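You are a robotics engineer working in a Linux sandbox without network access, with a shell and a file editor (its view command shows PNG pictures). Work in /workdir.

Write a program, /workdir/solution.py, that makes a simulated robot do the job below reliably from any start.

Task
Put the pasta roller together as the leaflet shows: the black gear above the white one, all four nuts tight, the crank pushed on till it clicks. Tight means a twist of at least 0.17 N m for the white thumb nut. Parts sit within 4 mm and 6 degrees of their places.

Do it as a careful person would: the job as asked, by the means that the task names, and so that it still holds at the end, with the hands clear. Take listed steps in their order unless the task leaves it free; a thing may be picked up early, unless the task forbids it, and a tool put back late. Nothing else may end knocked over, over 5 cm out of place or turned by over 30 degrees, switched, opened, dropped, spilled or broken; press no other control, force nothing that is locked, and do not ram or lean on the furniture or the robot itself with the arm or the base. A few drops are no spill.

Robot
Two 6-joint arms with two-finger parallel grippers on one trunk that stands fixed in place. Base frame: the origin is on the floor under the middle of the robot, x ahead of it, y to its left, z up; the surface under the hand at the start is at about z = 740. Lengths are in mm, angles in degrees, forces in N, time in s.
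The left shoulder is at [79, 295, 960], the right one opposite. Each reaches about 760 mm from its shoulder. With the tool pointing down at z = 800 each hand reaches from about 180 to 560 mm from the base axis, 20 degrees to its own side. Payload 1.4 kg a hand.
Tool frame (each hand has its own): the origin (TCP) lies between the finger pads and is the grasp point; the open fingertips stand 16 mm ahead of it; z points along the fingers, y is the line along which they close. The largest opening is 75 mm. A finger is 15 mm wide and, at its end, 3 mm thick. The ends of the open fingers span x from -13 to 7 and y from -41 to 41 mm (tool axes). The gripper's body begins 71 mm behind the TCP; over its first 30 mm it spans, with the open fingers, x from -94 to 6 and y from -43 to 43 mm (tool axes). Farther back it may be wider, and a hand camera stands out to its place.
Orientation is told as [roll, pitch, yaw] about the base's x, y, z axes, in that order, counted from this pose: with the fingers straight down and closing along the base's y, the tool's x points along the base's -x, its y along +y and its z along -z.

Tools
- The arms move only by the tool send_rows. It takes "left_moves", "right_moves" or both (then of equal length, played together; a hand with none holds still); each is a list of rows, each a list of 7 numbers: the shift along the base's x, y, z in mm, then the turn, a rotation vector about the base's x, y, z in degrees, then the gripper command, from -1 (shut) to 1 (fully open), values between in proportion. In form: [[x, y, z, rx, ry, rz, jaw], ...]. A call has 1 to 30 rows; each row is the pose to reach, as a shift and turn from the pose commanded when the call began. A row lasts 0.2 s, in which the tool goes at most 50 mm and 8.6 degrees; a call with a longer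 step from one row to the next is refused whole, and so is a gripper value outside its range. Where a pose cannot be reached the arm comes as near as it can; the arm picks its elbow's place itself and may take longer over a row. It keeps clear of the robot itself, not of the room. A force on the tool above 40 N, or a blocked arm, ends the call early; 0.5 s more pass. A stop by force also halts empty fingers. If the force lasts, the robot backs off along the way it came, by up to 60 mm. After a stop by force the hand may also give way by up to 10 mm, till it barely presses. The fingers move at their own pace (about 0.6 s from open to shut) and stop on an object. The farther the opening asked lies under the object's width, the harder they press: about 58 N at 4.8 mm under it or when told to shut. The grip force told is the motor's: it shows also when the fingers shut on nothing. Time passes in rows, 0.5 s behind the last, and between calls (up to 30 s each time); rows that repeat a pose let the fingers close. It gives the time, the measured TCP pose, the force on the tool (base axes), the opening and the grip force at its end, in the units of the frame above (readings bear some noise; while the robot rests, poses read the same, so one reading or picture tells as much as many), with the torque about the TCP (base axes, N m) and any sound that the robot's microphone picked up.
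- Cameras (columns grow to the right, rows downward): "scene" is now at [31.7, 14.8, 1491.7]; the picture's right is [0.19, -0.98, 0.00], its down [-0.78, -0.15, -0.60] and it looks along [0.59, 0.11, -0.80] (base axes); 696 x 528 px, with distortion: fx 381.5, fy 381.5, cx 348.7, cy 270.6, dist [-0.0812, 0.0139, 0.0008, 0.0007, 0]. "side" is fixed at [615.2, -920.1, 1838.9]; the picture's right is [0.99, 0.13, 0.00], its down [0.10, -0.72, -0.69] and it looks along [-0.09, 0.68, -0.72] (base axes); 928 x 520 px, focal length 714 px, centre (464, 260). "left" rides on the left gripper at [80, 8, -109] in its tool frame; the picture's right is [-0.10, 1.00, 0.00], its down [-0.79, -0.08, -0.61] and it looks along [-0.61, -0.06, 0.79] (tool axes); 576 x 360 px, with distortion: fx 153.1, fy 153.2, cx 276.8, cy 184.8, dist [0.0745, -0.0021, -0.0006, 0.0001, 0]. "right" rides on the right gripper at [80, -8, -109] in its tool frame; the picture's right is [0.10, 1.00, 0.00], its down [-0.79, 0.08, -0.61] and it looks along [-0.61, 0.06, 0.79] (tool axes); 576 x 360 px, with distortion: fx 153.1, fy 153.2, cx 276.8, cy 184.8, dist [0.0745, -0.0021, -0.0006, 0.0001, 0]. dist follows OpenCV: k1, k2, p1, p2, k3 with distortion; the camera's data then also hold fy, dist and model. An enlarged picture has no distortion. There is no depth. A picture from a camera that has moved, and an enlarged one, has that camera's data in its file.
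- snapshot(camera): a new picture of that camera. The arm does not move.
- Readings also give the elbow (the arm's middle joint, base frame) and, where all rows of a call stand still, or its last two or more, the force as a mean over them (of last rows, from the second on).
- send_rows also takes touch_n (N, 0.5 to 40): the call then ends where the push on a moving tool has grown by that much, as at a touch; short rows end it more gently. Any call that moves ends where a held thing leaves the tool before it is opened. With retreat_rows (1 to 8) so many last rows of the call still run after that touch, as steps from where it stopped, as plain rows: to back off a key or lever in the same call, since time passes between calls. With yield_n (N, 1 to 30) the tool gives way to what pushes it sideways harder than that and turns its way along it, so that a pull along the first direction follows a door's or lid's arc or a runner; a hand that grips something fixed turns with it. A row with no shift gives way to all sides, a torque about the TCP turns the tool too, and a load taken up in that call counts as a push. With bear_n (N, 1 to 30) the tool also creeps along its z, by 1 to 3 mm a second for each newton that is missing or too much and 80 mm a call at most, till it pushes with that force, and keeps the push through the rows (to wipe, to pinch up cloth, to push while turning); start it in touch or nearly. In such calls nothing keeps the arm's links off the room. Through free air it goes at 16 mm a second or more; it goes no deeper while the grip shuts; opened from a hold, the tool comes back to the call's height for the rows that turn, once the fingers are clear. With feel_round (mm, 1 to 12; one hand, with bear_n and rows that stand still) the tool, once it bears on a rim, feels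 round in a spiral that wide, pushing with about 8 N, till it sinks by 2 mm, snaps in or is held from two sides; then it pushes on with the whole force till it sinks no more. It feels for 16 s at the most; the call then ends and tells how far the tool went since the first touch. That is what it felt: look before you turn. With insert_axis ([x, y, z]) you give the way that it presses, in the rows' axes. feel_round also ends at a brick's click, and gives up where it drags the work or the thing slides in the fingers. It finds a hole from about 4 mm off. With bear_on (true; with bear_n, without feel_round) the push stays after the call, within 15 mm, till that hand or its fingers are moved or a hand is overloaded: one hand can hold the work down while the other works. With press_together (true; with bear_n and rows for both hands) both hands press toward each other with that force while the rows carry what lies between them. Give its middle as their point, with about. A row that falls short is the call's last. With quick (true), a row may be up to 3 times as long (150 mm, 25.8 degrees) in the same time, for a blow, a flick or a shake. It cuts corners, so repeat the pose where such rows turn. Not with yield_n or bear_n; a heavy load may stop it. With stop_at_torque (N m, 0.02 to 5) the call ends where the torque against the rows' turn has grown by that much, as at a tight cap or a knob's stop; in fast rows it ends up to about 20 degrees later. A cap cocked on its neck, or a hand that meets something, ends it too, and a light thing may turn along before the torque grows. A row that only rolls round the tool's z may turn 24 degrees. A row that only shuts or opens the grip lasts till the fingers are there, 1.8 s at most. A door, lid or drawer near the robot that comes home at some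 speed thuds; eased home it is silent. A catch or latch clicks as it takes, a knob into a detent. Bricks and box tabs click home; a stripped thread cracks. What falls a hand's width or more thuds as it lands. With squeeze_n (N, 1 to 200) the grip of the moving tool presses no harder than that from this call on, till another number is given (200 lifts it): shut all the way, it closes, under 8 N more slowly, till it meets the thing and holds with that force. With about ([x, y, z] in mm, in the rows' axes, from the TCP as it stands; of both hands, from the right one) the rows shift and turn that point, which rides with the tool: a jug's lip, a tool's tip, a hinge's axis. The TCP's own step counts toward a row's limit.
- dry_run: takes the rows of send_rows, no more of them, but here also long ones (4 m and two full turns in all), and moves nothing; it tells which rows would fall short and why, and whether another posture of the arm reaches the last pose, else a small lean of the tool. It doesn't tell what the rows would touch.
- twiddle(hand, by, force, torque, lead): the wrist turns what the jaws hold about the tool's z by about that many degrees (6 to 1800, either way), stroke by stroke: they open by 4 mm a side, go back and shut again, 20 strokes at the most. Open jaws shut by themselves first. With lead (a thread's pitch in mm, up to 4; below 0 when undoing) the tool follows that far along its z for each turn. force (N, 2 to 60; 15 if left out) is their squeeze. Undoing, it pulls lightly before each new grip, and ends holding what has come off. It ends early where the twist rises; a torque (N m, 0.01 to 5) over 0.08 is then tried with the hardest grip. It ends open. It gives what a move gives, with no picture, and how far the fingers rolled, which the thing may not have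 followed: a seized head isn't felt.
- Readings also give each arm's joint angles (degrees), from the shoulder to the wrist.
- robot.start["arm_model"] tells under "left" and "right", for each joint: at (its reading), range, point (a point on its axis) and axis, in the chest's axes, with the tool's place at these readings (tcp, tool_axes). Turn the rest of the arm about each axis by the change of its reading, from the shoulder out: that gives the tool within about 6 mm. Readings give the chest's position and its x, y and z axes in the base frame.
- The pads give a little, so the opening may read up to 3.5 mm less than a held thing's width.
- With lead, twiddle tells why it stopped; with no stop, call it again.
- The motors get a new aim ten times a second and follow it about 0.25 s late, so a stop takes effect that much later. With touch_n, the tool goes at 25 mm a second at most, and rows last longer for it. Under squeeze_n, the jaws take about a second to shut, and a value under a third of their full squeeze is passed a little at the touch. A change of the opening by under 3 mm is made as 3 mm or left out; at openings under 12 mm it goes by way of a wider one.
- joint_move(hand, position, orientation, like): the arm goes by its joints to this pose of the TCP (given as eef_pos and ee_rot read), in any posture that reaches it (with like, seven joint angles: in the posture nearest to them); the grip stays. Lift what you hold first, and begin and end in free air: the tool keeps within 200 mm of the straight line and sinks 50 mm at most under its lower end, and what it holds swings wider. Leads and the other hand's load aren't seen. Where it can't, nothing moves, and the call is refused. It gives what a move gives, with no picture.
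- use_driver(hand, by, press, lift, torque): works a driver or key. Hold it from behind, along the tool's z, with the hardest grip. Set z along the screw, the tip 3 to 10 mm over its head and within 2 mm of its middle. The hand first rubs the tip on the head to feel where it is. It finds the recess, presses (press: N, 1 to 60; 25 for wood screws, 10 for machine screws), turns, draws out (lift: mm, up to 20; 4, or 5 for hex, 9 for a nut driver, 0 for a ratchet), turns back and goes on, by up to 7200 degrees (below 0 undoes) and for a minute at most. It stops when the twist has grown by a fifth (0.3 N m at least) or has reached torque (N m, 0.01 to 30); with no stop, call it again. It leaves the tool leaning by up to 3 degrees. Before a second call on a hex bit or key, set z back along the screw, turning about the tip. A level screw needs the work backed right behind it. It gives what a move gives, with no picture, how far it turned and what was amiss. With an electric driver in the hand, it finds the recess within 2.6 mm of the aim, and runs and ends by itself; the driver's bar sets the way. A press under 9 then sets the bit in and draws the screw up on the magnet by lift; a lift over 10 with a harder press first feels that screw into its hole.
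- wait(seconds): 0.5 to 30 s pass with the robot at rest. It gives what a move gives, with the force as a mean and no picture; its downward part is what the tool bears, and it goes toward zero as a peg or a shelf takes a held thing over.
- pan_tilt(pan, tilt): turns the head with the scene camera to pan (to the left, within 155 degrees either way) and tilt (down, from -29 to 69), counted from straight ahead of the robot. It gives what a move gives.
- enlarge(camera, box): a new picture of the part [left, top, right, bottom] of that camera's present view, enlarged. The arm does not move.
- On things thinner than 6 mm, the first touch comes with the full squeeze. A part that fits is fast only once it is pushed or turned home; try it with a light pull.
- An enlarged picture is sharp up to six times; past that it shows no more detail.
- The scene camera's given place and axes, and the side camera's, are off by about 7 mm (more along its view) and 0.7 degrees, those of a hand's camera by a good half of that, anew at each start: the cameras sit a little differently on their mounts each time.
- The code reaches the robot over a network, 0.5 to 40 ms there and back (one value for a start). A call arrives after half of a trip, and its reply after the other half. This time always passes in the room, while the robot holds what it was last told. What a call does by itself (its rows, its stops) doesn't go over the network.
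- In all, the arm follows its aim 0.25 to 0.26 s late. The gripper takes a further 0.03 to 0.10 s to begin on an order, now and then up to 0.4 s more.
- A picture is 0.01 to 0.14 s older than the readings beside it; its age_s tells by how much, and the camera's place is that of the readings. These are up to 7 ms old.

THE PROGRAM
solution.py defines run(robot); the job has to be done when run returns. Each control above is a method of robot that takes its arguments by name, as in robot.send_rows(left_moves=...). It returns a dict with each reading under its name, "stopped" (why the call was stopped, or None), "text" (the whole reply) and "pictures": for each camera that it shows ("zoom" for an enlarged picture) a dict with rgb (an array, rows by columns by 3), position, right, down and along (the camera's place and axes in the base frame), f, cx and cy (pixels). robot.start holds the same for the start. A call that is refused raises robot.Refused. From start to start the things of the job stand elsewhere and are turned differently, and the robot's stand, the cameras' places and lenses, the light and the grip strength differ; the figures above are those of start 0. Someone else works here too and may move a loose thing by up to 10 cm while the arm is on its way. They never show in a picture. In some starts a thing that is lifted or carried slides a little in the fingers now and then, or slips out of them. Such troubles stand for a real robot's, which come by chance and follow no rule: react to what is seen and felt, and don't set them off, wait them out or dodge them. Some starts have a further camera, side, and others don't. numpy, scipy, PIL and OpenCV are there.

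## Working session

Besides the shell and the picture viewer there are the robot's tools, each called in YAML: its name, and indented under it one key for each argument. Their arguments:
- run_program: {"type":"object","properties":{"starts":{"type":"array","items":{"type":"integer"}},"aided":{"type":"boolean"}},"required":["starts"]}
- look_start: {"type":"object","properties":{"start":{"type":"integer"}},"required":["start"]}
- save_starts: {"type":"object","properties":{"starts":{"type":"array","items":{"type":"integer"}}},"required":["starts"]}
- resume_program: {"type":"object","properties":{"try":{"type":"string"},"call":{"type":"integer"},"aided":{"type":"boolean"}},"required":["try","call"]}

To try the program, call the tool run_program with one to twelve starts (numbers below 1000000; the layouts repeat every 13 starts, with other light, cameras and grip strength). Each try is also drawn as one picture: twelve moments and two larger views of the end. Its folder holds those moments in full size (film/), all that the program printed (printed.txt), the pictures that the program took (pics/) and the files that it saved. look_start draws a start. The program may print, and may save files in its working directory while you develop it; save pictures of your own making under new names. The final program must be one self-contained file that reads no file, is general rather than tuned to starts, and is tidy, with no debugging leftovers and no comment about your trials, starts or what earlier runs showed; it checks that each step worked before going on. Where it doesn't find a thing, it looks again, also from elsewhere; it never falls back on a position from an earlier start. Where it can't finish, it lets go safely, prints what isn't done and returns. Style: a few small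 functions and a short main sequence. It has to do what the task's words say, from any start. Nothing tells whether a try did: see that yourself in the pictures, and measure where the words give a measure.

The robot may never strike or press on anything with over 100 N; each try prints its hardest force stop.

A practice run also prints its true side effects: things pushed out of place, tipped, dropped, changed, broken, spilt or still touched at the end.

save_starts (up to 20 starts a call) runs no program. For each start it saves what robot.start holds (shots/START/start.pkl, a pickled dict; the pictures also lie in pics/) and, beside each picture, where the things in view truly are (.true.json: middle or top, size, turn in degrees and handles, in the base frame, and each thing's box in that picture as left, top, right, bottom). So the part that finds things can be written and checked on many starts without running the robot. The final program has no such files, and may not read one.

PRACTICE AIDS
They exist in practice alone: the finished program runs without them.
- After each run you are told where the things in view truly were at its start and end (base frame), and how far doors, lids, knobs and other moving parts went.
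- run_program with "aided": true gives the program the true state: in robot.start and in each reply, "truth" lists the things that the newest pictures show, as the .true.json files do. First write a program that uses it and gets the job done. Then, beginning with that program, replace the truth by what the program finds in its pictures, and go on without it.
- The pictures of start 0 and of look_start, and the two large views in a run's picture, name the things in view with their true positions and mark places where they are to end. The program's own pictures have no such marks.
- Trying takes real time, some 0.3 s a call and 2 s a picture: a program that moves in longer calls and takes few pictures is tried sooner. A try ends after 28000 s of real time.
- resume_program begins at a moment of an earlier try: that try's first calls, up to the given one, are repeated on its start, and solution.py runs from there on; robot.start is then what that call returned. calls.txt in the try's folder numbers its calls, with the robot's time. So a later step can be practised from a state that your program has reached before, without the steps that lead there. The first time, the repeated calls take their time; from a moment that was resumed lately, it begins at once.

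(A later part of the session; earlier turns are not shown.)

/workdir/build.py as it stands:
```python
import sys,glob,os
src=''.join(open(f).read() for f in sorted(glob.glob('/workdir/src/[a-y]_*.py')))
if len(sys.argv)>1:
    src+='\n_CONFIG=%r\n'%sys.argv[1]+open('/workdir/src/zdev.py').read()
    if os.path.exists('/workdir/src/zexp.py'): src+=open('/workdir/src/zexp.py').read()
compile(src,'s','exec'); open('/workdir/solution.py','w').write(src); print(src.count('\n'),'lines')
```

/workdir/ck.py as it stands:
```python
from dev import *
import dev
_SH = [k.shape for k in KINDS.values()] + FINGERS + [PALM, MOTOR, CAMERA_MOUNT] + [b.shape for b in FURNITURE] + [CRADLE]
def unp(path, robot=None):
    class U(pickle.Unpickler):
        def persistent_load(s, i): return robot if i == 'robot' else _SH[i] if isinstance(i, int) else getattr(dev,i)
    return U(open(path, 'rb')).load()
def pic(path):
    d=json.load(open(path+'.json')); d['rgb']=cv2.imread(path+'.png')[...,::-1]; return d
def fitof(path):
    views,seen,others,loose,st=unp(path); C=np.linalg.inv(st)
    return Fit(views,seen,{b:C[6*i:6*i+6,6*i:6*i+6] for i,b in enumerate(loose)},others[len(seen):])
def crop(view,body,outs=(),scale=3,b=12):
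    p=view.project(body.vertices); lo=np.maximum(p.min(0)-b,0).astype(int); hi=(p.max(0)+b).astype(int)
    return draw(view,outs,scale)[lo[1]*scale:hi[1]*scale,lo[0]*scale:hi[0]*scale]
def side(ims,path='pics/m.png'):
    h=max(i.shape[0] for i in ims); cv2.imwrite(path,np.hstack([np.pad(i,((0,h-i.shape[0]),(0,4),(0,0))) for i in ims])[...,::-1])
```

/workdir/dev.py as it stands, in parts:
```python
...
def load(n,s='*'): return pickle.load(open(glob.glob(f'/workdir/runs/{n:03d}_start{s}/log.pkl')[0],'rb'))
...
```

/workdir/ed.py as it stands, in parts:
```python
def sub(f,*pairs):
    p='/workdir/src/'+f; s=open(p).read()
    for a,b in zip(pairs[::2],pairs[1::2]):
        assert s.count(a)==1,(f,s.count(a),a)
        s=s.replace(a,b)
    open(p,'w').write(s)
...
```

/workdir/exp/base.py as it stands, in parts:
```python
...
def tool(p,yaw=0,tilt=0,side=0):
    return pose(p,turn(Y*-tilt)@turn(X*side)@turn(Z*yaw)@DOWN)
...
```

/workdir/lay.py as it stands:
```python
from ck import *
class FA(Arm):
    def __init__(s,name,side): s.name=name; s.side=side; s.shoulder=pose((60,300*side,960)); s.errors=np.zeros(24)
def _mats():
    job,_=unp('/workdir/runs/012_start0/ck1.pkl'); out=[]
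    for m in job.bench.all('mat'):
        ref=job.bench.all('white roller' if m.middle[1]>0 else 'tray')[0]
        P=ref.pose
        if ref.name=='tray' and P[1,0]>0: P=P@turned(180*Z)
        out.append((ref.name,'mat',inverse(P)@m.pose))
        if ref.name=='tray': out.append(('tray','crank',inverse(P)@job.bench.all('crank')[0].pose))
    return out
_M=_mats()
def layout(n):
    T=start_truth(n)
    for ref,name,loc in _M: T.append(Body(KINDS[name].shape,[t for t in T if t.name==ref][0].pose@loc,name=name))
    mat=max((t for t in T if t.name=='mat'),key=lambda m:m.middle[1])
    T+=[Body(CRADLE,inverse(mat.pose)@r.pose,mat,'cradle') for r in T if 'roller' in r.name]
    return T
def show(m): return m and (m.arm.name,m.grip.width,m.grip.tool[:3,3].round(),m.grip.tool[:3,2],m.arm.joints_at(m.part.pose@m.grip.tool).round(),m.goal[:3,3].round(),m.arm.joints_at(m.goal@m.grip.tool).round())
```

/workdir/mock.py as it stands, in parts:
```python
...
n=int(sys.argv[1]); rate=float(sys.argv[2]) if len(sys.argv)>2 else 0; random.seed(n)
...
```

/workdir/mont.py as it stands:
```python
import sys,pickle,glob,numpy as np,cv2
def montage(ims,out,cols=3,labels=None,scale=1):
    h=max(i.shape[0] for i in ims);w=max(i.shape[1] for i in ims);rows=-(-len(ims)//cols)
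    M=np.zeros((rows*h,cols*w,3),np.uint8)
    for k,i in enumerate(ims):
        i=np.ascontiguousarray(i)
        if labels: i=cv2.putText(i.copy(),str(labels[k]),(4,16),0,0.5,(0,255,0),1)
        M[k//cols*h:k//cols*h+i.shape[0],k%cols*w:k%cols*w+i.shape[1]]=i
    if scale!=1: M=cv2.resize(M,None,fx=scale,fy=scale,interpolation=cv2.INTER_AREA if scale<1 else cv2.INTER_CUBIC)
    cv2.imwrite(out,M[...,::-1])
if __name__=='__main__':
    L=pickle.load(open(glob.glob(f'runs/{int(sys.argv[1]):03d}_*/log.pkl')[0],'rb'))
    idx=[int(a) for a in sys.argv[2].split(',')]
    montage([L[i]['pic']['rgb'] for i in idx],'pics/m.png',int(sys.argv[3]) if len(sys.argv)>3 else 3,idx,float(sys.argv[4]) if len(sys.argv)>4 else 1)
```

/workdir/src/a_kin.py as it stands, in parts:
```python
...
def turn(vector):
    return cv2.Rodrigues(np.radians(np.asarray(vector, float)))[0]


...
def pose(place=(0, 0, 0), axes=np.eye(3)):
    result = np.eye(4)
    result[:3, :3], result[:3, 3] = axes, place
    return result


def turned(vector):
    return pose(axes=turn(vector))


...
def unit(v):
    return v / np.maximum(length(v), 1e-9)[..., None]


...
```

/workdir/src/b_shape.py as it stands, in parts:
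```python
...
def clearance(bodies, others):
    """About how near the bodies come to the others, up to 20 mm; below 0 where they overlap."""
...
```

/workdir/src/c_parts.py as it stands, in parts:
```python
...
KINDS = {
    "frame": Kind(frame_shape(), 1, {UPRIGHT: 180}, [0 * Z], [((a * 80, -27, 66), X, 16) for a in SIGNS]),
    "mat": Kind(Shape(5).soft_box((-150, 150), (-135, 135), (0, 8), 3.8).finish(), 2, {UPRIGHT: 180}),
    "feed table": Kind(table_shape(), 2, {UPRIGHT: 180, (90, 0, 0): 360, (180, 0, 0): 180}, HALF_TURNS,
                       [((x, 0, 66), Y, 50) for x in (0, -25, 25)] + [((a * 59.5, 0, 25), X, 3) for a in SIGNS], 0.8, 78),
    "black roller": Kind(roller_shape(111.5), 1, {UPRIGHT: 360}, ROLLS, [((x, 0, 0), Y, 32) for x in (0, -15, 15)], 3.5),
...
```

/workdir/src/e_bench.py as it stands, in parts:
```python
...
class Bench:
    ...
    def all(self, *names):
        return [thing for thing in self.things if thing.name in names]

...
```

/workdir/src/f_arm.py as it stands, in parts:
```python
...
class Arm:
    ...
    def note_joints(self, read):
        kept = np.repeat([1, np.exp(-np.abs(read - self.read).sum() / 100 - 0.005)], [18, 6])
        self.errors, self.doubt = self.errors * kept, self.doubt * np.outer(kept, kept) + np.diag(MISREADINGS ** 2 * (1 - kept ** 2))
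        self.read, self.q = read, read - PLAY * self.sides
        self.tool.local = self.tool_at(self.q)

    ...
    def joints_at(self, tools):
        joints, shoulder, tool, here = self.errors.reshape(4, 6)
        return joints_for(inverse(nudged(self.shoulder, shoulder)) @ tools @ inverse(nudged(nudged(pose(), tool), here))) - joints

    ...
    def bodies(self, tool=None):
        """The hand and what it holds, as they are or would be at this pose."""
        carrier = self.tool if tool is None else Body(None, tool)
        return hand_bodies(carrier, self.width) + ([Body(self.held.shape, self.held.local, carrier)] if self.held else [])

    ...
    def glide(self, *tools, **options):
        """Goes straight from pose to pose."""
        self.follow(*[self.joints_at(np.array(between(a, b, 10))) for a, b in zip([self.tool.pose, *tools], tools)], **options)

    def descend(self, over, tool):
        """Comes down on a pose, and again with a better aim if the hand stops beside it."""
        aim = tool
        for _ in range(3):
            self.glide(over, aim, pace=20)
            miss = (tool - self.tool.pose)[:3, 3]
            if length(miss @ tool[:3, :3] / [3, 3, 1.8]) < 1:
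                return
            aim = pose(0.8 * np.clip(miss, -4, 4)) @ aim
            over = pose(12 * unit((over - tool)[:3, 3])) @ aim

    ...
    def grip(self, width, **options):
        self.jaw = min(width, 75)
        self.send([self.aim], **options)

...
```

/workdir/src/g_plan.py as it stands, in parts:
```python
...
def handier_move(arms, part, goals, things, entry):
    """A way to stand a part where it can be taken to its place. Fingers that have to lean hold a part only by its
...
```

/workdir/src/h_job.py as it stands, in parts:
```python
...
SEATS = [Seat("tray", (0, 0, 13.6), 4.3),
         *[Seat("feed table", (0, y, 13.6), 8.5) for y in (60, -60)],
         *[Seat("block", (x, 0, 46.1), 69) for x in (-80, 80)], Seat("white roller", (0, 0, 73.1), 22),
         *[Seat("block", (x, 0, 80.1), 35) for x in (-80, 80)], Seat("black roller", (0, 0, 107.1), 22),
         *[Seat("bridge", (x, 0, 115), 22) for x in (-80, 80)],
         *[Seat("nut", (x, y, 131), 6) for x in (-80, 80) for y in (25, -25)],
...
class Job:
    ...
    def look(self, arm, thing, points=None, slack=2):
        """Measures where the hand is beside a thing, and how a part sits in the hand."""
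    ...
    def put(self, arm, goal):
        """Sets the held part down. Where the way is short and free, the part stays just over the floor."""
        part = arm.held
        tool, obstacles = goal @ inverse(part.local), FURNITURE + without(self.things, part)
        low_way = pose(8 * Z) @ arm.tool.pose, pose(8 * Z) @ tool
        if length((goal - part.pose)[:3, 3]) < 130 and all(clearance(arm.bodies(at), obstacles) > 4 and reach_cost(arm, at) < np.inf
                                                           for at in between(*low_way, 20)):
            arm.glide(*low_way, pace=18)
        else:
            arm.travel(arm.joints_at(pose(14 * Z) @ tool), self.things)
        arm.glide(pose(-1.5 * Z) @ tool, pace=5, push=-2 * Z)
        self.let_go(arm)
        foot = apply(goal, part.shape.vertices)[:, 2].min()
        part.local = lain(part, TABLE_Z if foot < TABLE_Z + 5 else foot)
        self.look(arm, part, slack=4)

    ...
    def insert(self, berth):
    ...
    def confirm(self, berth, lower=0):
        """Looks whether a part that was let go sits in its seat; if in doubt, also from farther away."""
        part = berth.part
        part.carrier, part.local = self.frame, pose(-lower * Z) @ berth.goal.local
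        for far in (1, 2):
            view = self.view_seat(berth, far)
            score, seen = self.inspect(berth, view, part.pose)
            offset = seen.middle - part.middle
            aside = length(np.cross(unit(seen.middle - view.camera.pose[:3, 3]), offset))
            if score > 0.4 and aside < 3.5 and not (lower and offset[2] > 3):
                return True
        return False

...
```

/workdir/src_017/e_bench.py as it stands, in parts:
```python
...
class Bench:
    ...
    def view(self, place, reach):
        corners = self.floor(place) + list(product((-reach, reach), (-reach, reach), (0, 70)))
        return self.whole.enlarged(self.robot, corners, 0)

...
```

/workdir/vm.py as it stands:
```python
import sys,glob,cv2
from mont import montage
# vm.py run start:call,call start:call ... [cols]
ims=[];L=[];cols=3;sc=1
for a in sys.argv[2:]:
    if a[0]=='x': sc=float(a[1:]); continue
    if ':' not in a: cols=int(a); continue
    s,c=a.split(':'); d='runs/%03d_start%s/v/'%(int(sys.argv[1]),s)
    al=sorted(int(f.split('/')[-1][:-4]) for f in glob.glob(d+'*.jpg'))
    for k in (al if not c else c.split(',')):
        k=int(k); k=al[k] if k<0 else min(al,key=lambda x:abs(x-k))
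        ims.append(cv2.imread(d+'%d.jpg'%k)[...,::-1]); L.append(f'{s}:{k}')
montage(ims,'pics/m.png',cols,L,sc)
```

View /workdir/pics/m.png

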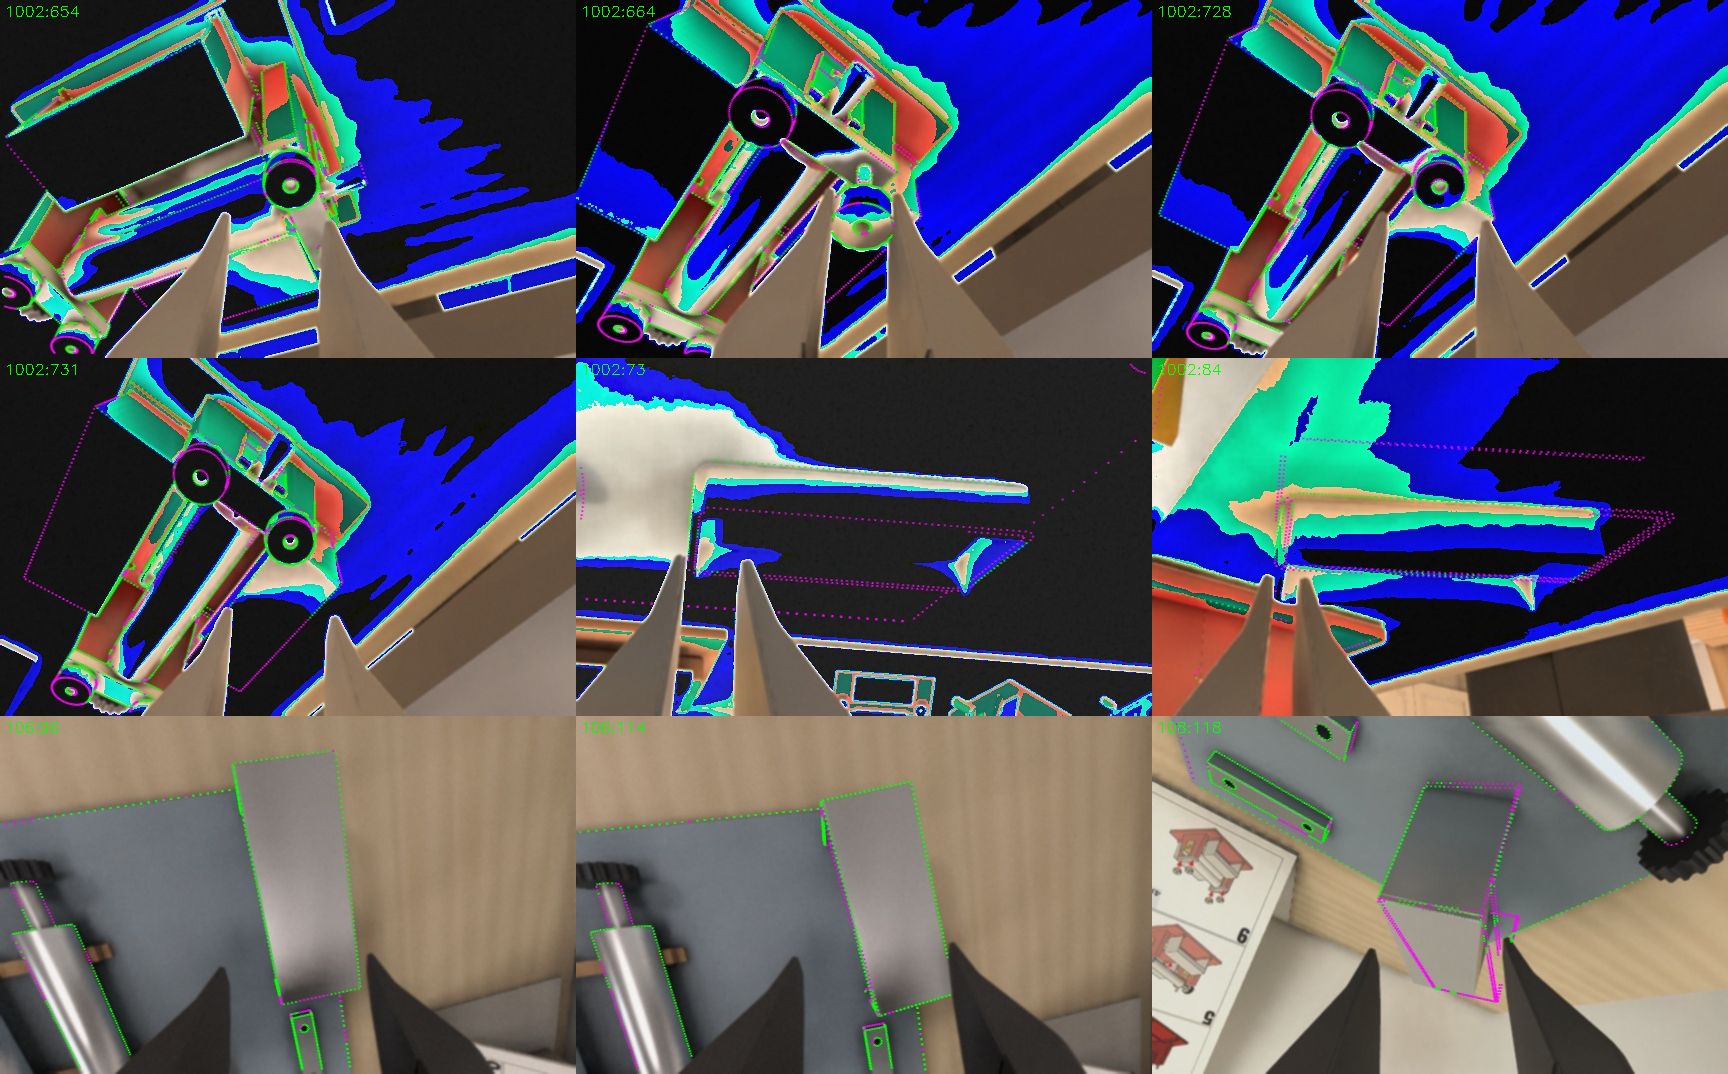

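```bash
cd /workdir && sed -n '94,99p;112,117p' runs/027_start106/calls.txt | cut -c1-900; ls runs/027_start106/ runs/027_start106/film; W=210 ./lg 27 106 60 93 'scene| go |GAP|grip'; grep -n "force" runs/024_start106/calls.txt | cut -c1-300 | head
```

```text
94 197.1 s send_rows
95 198.2 s wait
96 198.2 s enlarge
97 200.8 s send_rows
98 201.8 s wait
99 202.6 s joint_move
112 236.8 s send_rows
113 237.8 s wait
114 237.8 s enlarge
115 240.3 s send_rows
116 241.3 s wait
117 242.1 s joint_move
runs/027_start106/:
calls.txt
ck1.pkl
ck19.pkl
ck2.pkl
ck4.pkl
ck5.pkl
film
film.png
log.txt
mov.pkl
pics
printed.txt
solution.py
v

runs/027_start106/film:
00_0s.png
01_17s.png
02_61s.png
03_78s.png
04_102s.png
05_121s.png
06_139s.png
07_173s.png
08_208s.png
09_272s.png
10_322s.png
11_360s.png
63 136s fit right frame f288 score 0.78/0.78 [-0.54 0.49 0.6 0.11 -0.32 -0.05] [0.87 -0.84 0 -0 0 -0.34]
72 149s fit right frame f282 score 0.76/0.76 [0.86 2.32 -0.02 -0.01 -0.01 -0.25]
72 149s fit right frame f282 score 0.78/0.78 [0.03 0 -0.06 -0.06 -0.27 -0.01] [-0.24 0.59 -0 -0 -0 0.09]
72 149s CK 2
72 149s STEP 3
72 149s plan feed table [579 470 785] 'left' 50 [0. 0. 78] [-0. 0. -1] 'q' [14. 60. 48. 65. 1. -110] 'to' [400. 81. 754] [-41. 36. 91. 47. 1. -56] cost 17
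76 160s fit left feed table f307 score 0.77/0.68 [-1.11 -6.44 1.24 -0.22 -0.09 0.33] [0.63 -0.6 -0 0 -0.01 -0.15]
82 174s fit left frame f279 score 0.71/0.71 [3.74 -1.23 0.26 0.22 -0.18 0.11] [1.49 0.2 -0 0 0 0.02]
82 174s fit left feed table f279 score 0.70/0.70 [0.76 1.08 0.94 0.53 0.14 -0.05]
82 174s fit left feed table f279 score 0.70/0.70 [0.78 1.04 0.98 0.49 0.14 -0.06]
93 189s fit left frame f312 score 0.75/0.75 [0.39 -0.63 0.95 0.1 -0.23 0.03] [0.31 0.38 0 0 0 0.06]
93 189s fit left feed table f312 score 0.87/0.87 [-0.01 0.19 -0.23 0.25 -0.59 -0.19]
93 189s CK 4
93 189s STEP 4
93 189s plan feed table [668 467 785] 'left' 50 [-25. 0. 66] [0.3  -0.21 -0.93] 'q' [5. 72. 34. 53. 17. -105] 'to' [310. 500. 740] [19. 28. 118. 31. 23. -54] cost 66
```

```bash
cd /workdir && W=210 ./lg 27 106 0 60 'scene| go |GAP|grip'; W=210 ./lg 27 106 72 80 'scene'; W=210 ./lg 27 106 140 171 'scene|GAP'; python vm.py 27 106:4,76,82,132,142,145
```

```text
4 5s fit left f410 score 0.74/0.72 [3.63 0.24 -3.88 -0.05 0.21 0.35]
8 9s fit right f410 score 0.72/0.72 [-0.41 -2.27 0.61 -0.13 0.11 0.32]
10 10s STEP 0
11 10s found frame [543 110 809 0 -0 111 63]
12 10s found mat [557 -189 744 0 0 180 79] [546 414 744 -0 0 178 77]
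14 10s found feed table [579 470 785 0 -0 88 72]
14 10s found black roller
14 10s found white roller [431 421 769 -0 -0 -92 69]
14 10s found tray [600 -129 758 0 0 90 71]
14 10s found crank [620 -260 759 -0 0 -90 75]
14 10s found bridge [574 335 753 -0 -0 -2 79] [654 332 753 -0 -0 -2 75]
14 10s found block [439 -222 765 -0 -0 90 73] [439 -288 765 -0 -0 90 70]
14 10s found nut [507 -90 756 0 0 0 91] [507 -156 756 -0 0 0 91] [507 -222 756 -0 0 0 88] [507 -289 756 -0 0 -0 83]
14 10s found feed table [668 467 785 0 -0 88 71]
14 10s found black roller [501 409 769 -0 -0 -92 58]
14 10s found block [439 -156 765 -0 -0 90 67] [439 -90 765 -0 -0 90 65]
17 51s fit right mat f342 score 0.75/0.69 [-5.57 -1.8 -0.16 2.9 1.74 -2.04] [-0.76 -0.36 0 0 -0.01 0.07]
20 56s fit right mat f272 score 0.70/0.72 [-2.11 0.54 -4.05 -0.29 0.31 -0.22] [3.27 -0.16 0.02 0 0 -0.02]
23 61s fit right mat f270 score 0.67/0.69 [1.09 -2.06 1.17 -0.01 0.07 0.14] [-2.05 -0.4 0.02 0.01 -0 -0.32]
27 68s fit left mat f357 score 0.83/0.71 [-2.59 -3.16 5.62 0.9 5.9 -4.11] [-0.1 2.77 0 0 0 0.11]
30 73s fit left mat f260 score 0.78/0.71 [6.22 0.65 -9.63 0.06 -0.55 0.29] [1.58 -1.54 0.03 0 -0 -0.18]
33 78s fit left mat f258 score 0.83/0.71 [-0.62 2.16 -1.69 0.18 0.11 -0.08] [1.43 -0.13 0.01 -0 0 -0]
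33 78s CK 1
33 78s STEP 1
33 78s plan frame [539 106 809] 'right' 16 [80  -28.63 69.65] [0  0.41 -0.91] 'q' [34. 65. 44. 45. -2. -13] 'to' [403. 76. 740] [51. 35. 98. 38. -20. -73] cost 39
37 86s fit right frame f258 score 0.77/0.77 [0.86 0.77 -0.47 -0.19 -0.2 0.04] [0.21 1.01 -0 -0 -0 -0.04]
46 103s fit right frame f254 score 0.67/0.67 [1.49 3.3 -0.12 -0.01 -0.03 -0.94]
46 103s fit right frame f254 score 0.74/0.72 [0.12 1.38 -0.36 -0.06 -0.44 0.2] [-1.9 1.18 0 -0 -0 -0.04]
46 103s plan frame [423 76 808] 'left' 16 [-80. -27. 78] [0. 0. -1] 'q' [-23. 40. 89. 46. 1. -5] 'to' [349. 84. 740] [-27. 19. 122. 34. 1. 27] cost 5
50 112s fit left frame f290 score 0.74/0.74 [1.06 4.15 0.03 -0.32 -0.13 -0.04] [-0.05 0.83 -0 -0 0 0.32]
53 120s TEXT send_rows stopped in row 17 left hand: the arm was blocked; the commanded pose is now the measured one
53 120s SETBACK stopped in row 17 left hand: the arm was blocked; the commanded pose is now the measured one
59 126s fit left frame f292 score 0.66/0.66 [-0.65 2.11 0.1 -0.01 -0.03 0.29]
59 126s fit left frame f292 score 0.76/0.75 [-0.49 5.85 1.86 -0.1 -0.31 -0.36] [-6.87 1.29 0 -0 0 0.25]
59 126s plan frame [361 94 809] 'right' 16 [80. -27. 78] [0. 0. -1] 'q' [44. 45. 79. 54. 3. -38] 'to' [338. 87. 740] [46. 39. 91. 49. 3. -49] cost 5
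72 149s fit right frame f282 score 0.76/0.76 [0.86 2.32 -0.02 -0.01 -0.01 -0.25]
72 149s fit right frame f282 score 0.78/0.78 [0.03 0 -0.06 -0.06 -0.27 -0.01] [-0.24 0.59 -0 -0 -0 0.09]
72 149s CK 2
72 149s STEP 3
72 149s plan feed table [579 470 785] 'left' 50 [0. 0. 78] [-0. 0. -1] 'q' [14. 60. 48. 65. 1. -110] 'to' [400. 81. 754] [-41. 36. 91. 47. 1. -56] cost 17
73 154s go r 18 [213 -450 1012] err [-1.7 0.3 -0.5] w 22.8 F [3 -1 2] M -0.04
74 159s go l 21 [579 470 856] err [0.6 0 4.2] w 73.8 F [2 1 0] M 0.03
76 160s fit left feed table f307 score 0.77/0.68 [-1.11 -6.44 1.24 -0.22 -0.09 0.33] [0.63 -0.6 -0 0 -0.01 -0.15]
77 163s go l 9 [580 471 826] err [-1.4 -1.2 -7.1] w 73.8 F [6 2 -0] M -0.02
78 165s go l 8 [581 471 829] err [-1.7 -0.5 -3.4] w 73.8 F [6 1 1] M 0.02
79 167s grip l 0 49.7 58.8
80 173s go l 27 [402 82 854] err [-1.4 -1.4 -1.6] w 49.7 F [-0 2 1] M -0.05
140 307s go l 5 [578 457 854] err [0 -0.7 -2.2] w 58.8 F [5 2 -2] M 0.04
142 308s fit left feed table f317 score 0.71/0.71 [2.74 -0.88 -0.02 -0.01 -0.01 -7.55]
142 308s fit left feed table f317 score 0.73/0.69 [0.14 -3.85 0.97 -0.35 0.23 0.14] [0.46 -3.92 0 -0 -0 -0.05]
142 308s plan feed table [628 458 785] 'left' 50 [-25. 0. 66] [0.31 0  -0.95] 'q' [15. 62. 47. 47. 4. 6] 'to' [281. 86. 754] [-43. 9. 133. 21. -13. -53] cost 29
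143 313s go l 17 [591 441 862] err [-0.3 0.6 -2.1] w 73.8 F [6 3 1] M -0.04
145 314s fit left feed table f325 score 0.66/0.66 [2.95 -0.12 0.02 0 -0.01 0.02]
145 314s fit left feed table f325 score 0.67/0.68 [2.62 0.28 -0.61 0.12 0.11 -0.06] [-2.92 0.21 0 0 -0 0.06]
146 317s go l 8 [605 447 814] err [3.1 0.9 -0.8] w 73.8 F [-10 -3 -1] M 0.04
147 319s go l 8 [603 446 815] err [-1.1 -0.1 -2.7] w 73.8 F [-7 -2 -1] M 0.01
148 321s go l 8 [605 447 816] err [-0.1 -0 -3] w 73.8 F [-7 -1 -1] M 0.02
149 322s grip l 0 49.3 58.3
151 331s go l 33 [283 108 844] err [-0.4 0.8 -0.4] w 49.3 F [1 0 1] M 0.01
153 332s fit left frame f291 score 0.71/0.71 [2.06 -0.07 -0.03 -0.24 -0.05 -0.01] [0.73 -0.05 0 -0 0 -0.05]
153 332s fit left feed table f291 score 0.72/0.72 [-0.42 1.23 -0.19 1.04 0.3 -0.04]
153 332s fit left feed table f291 score 0.75/0.75 [1.71 0.17 -0.51 0.21 0.81 -0.03]
154 334s go l 8 [282 108 834] err [-1.6 2.1 -0.3] w 49.3 F [0 -1 1] M 0.02
155 336s go l 8 [283 107 834] err [-1.3 1.7 -0.2] w 49.3 F [-0 1 0] M 0.03
156 338s go l 6 [284 106 826] err [-1.1 2.7 0.2] w 49.3 F [0 0 0] M 0.0
157 339s go l 4 [284 106 821] err [-1 2.4 -0.3] w 49.3 F [-1 1 5] M 0.03
160 343s go l 5 [285 121 860] err [0.3 -0.3 -1.6] w 56.3 F [-0 -0 -2] M 0.05
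161 346s go l 14 [282 110 860] err [-0.7 -0.3 -0.8] w 56.3 F [0 0 1] M -0.01
163 347s fit left frame f306 score 0.69/0.69 [-0.02 0.22 0.14 -0.01 -0.08 0.02] [-0.04 -0.15 0 -0 0 0.02]
163 347s fit left feed table f306 score 0.72/0.72 [1.24 -0.68 -1.09 -0.29 -0.16 0.18]
163 347s CK 5
163 347s STEP 18
166 355s go l 22 [227 446 1009] err [-0 -0.6 1.2] w 56.3 F [1 0 0] M -0.06
169 358s go r 4 [213 -450 1012] err [0.2 1.3 -0.1] w 22.8 F [-2 1 -2] M -0.02
171 360s CK 19
```

View /workdir/pics/m.png

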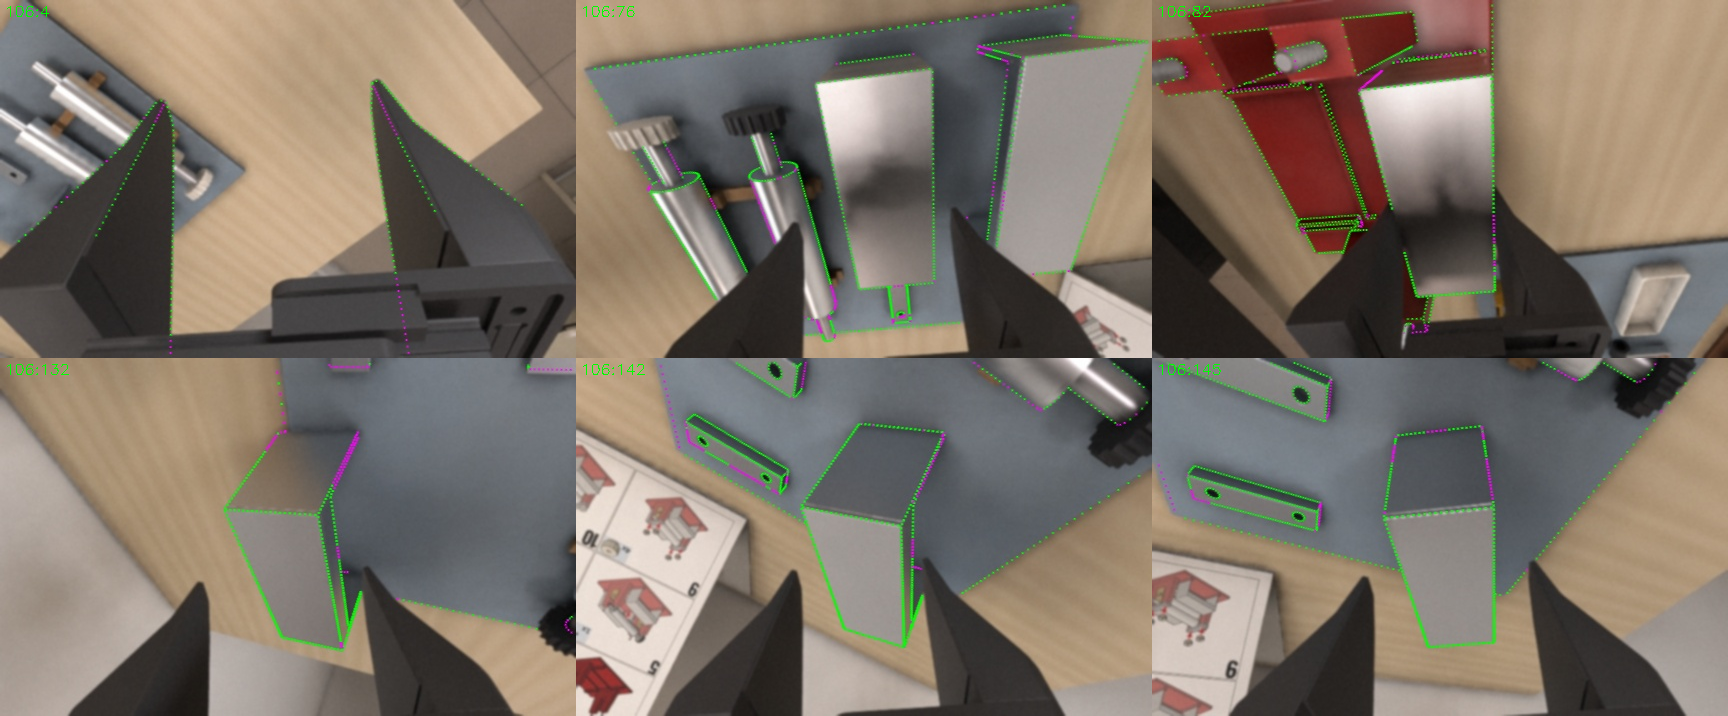

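```bash
cd /workdir && cat > /tmp/r106.py <<'E'
import sys; sys.path.insert(0,'/workdir')
from ck import *
d='runs/027_start106/'
job,_=unp(d+'ck4.pkl'); a=job.arms[0]
M=pickle.load(open(d+'mov.pkl','rb'))
print('errors',a.errors)
m=[m for m in M if m[0]=='left' and abs(m[3][5]+105)<6 and m[3][4]>10][0]
print('q',m[3],'read',m[8],'F',m[9])
part=[t for t in job.bench.all('feed table') if not t.carrier][0]
seat=SEATS[2]; F=job.frame
mv=handier_move(job.arms,part,[F.pose@pose(seat.place)@turned(tw) for tw in KINDS[seat.name].twins],job.things,8.5*Z)
a.sides=m[4]; a.note_joints(m[8]); a.width=73.5
views,*_=unp(d+'v/96_table.pkl'); v=views[0]; v.camera=a.whole.camera
a.see=lambda p:v
print('before',a.joints_at(part.pose@mv.grip.tool))
job.look(a,part)
print('after',a.joints_at(part.pose@mv.grip.tool), a.errors)
print('finger gaps',[clearance([f],[part]) for f in a.bodies(part.pose@mv.grip.tool)])
E
python /tmp/r106.py
```

```text
errors [-0.17  0.8   0.79  4.98 -0.08  3.94 25.27  7.09  3.17 -0.75 -0.61 -0.02 -2.37  0.91  1.4   0.21 -0.26 -0.08  1.63 -0.64  0.86  0.1  -0.23  0.13]
q [   3.25   64.95   38.81   56.09   17.88 -103.71] read [   3.38   64.98   38.78   56.09   17.88 -103.71] F [-11.3   -1.    -1.1   -0.02  -0.06  -0.01]
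before [   4.91   72.44   33.54   52.94   17.15 -105.22]
after [   5.18   75.25   27.65   55.55   17.02 -105.45] [-0.26  0.96  0.48  5.27 -0.06  3.93 25.14  8.01 -2.05 -0.76 -0.65 -0.05 -3.02  0.48 -3.17  0.22 -0.33 -0.07 -1.56 -1.89 -0.4   0.08 -0.1   0.7 ]
finger gaps [np.float64(7.944486980780887), np.float64(7.9810792127694015), 20, 20, 20]
```

```bash
cd /workdir && python - <<'E'
from ed import *
sub('f_arm.py','''    def descend(self, over, tool):''','''    def eased(self, tool):
        """This pose, tilted outward a little if the elbow would else be almost straight."""
        sideways = unit(np.cross(Z, (tool - self.shoulder)[:3, 3]))
        tools = np.array([pose(tool[:3, 3], turn(-angle * sideways) @ tool[:3, :3]) for angle in np.arange(0, 4.1, 0.5)])
        return tools[np.minimum(self.joints_at(tools)[:, 2], 37).argmax()]

    def descend(self, over, tool):''','''            self.glide(over, aim, pace=20)
''','''            self.glide(self.eased(over), self.eased(aim), pace=20)
''')
sub('h_job.py','self.look(arm, part, slack=4)','self.look(arm, part, slack=7)','not (lower and offset[2] > 3)','not (lower and offset[2] > 3 + 6 * view.glare)')
E
W=200 ./lg 27 104 70 185 'scene| go |GAP|found [a-z ]*$'; python - <<'E'
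import sys; sys.path.insert(0,'/workdir')
from ck import *
for p in ('runs/027_start1002/v/728_nut.pkl','runs/027_start1002/v/731_nut.pkl','runs/027_start1002/v/654_nut.pkl'): print(unp('/workdir/'+p)[0][0].glare)
E
```

```text
70 139s fit left frame f288 score 0.86/0.86 [0.28 -0.14 0.02 -0.02 -0.01 0.04]
70 139s fit left frame f288 score 0.88/0.88 [0.02 0.01 0.15 -0.01 -0.26 0] [-0.03 0.52 0 -0 -0 -0.09]
70 139s CK 2
70 139s STEP 3
70 139s plan feed table [579 478 785] 'left' 50 [-25. 0. 66] [0.1  -0.21 -0.97] 'q' [10. 63. 50. 59. 4. -107] 'to' [310. 500. 740] [21. 20. 128. 26. 7. -90] cost 46
73 148s fit left feed table f292 score 0.76/0.69 [-1.52 0.1 0.57 0.22 -0.25 0.25] [0.47 -0.97 -0.03 -0.01 -0 0.08]
77 156s grip l 0 51.3 57.9
84 168s fit left feed table f286 score 0.76/0.76 [1.4 0.26 -0.02 0 -0 -1.19]
84 168s fit left feed table f286 score 0.81/0.80 [-0.01 -0.6 -1.38 -0.23 0.28 0.06] [0.02 0.7 -0 0 0 0.09]
84 168s plan feed table [303 497 777] 'left' 50 [-25. 0. 66] [-0. 0. -1] 'q' [40. 26. 115. 44. -0. 72] 'to' [392. 91. 754] [-32. 40. 89. 56. -2. -62] cost 1
87 175s fit left feed table f319 score 0.83/0.83 [-0.53 -2.73 -0.71 0.03 -0.11 -0.02] [-0.16 0.33 -0 0 -0 -0.21]
89 179s grip l 0 49.4 58.0
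90 182s TEXT send_rows stopped in row 9 left hand: the held thing left the tool; the commanded pose is now the measured one
90 182s SETBACK stopped in row 9 left hand: the held thing left the tool; the commanded pose is now the measured one
104 191s found feed table [297 515 777 118 136 0 64]
105 191s found feed table [298 515 777 118 136 0 70]
105 191s plan feed table [298 515 777] 'left' 3 [-59.5 0  25] [0  -0.41 0.91] 'q' [25. 52. 84. 72. 7. -22] 'to' [305. -174. 784] [-63. 46. 105. -19. -17. -17] cost 57
108 231s fit left feed table f443 score 0.74/0.74 [1.44 -2.96 -0.01 0 0 0.28]
108 231s fit left feed table f443 score 0.75/0.75 [-0.03 0.03 0.2 -0.03 -0.24 -0.03] [-0.02 0.3 -0 0 -0 -0.07]
111 237s grip l 0 2.4 57.8
119 252s fit left feed table f425 score 0.56/0.56 [0.46 0.04 2.83 -0 0.73 0.01]
119 252s fit left feed table f425 score 0.51/0.55 [4.37 0.88 -4.61 -0.05 -0.02 -0.31] [-2.43 -0.02 -9.26 0 -1.34 -0.01]
119 252s plan feed table [303 -205 765] 'right' 3 [59.5 0  25] [0  -0.81 -0.59] 'q' [11. 31. 121. 28. 36. 86] 'to' [311. -218. 749] [-14. 35. 141. 25. 38. -63] cost 55
123 294s fit right feed table f383 score 0.65/0.65 [5.41 0.05 -13.82 0 0.58 -0.01]
123 294s fit right feed table f383 score 0.78/0.78 [-0.65 3.64 0.12 0.4 0.41 -0.26] [-3.06 0 0.03 0 0.23 -0]
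125 298s grip r 0 2.4 58.1
133 313s fit right feed table f410 score 0.23/0.23 [-0.63 -7.43 -0 -0 0 -2.32]
133 313s fit right feed table f410 score 0.26/0.56 [-1.59 2.89 0.02 0.19 -0.34 0.07] [-3.29 0.48 0 0 0 2.2]
133 313s SETBACK the feed table does not show where it was
147 322s found feed table [310 -184 777 -0 -0 5 76]
148 322s found feed table [310 -184 777 -0 -0 5 80]
148 322s plan feed table [310 -184 777] 'right' 50 [-25. 0. 66] [0.21 0  -0.98] 'q' [26. 13. 134. 25. -4. -20] 'to' [393. 94. 754] [48. 64. 43. 68. 9. 46] cost 28
151 355s fit right feed table f317 score 0.61/0.61 [2.09 1.35 0.01 -0 -0 0.27]
151 355s fit right feed table f317 score 0.70/0.74 [-0.51 -0.87 2.05 -0.13 -0.41 0.09] [-1.32 -0.67 0.01 -0 -0 -0.48]
153 359s grip r 0 49.4 58.1
157 368s fit right frame f285 score 0.78/0.78 [0.73 0.67 0.56 -0.16 0.26 -0.01] [-0.08 0.16 0 0 0 -0.04]
157 368s fit right feed table f285 score 0.83/0.83 [-0.08 -0.11 -0.06 -0.23 0.05 0.41]
157 368s fit right feed table f285 score 0.84/0.84 [-0.08 -0.1 -0.07 -0.23 0.04 0.41]
167 385s fit right frame f305 score 0.79/0.79 [0.36 -0.41 -0.18 0 -0.03 -0.01] [-0.26 -0.24 -0 -0 -0 -0.01]
167 385s fit right feed table f305 score 0.83/0.83 [1.13 -0.8 -0.84 -0.63 -0.1 -0.24]
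167 385s CK 4
167 385s STEP 4
167 385s plan feed table [668 481 785] 'left' 50 [-25. 0. 66] [0.43 -0.5  -0.75] 'q' [13. 74. 34. 40. 18. 57] 'to' [613. 481. 748] [22. 56. 69. 22. -17. 15] cost 127
171 404s fit left feed table f335 score 0.78/0.79 [-2.6 -1.98 0.81 -0.16 0.39 -0.01] [-0.12 0.29 0 -0 -0 -0.1]
175 413s grip l 0 49.0 57.9
182 424s fit left feed table f321 score 0.29/0.29 [-0.18 5.37 -0.01 -0 -0 -3.79]
182 424s fit left feed table f321 score 0.80/0.80 [-1.42 -2.3 0.45 -0.19 0.38 -0.07] [2.06 2.76 -0.01 -0 -0 -5.06]
182 424s plan feed table [610 488 785] 'left' 50 [-25. 0. 66] [0.5  0  -0.87] 'q' [16. 63. 50. 44. 10. 12] 'to' [273. 86. 754] [-31. 9. 137. 21. -26. -59] cost 42
185 429s fit left feed table f337 score 0.79/0.76 [-0.2 0.19 0.19 0.16 0.24 0.05] [-0.1 0.02 -0 0 -0 -0.13]
0.15741484326505276
0.3288242939168219
0.3240233162631906
```

```bash
cd /workdir && python build.py && python - <<'E'
import ast,re,collections
s=open('solution.py').read(); t=ast.parse(s)
defs=[n.name for n in ast.walk(t) if isinstance(n,(ast.FunctionDef,ast.ClassDef))]+[x.id for n in t.body if isinstance(n,ast.Assign) for tg in n.targets for x in ast.walk(tg) if isinstance(x,ast.Name)]+[a.asname or a.name for n in t.body if isinstance(n,(ast.Import,ast.ImportFrom)) for a in n.names]
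print('unused',[d for d in defs if len(re.findall(r'\b'+d+r'\b',s))<2])
print('longest line',max(map(len,s.split('\n'))), re.findall(r'.*\b(?:print|open|log|truth|pickle)\(.*',s))
E
python mock.py 4 | tail -3; python mock.py 12 0.01 | tail -12; cp solution.py final_028.py; rm -rf src_028; cp -r src src_028
```

```text
1760 lines
unused []
longest line 138 ['    gear, drum, bare = (np.log(view.sample(view.project(ring)).sum(1) + 30) for ring in rings)', '        print(f"Not finished: {setback}. Still to fit: {\', \'.join(seat.name for seat in to_fit)}.")']
calls 637 pics 80 time 1001
  SB random
  SB random
calls 689 pics 86 time 1080
```

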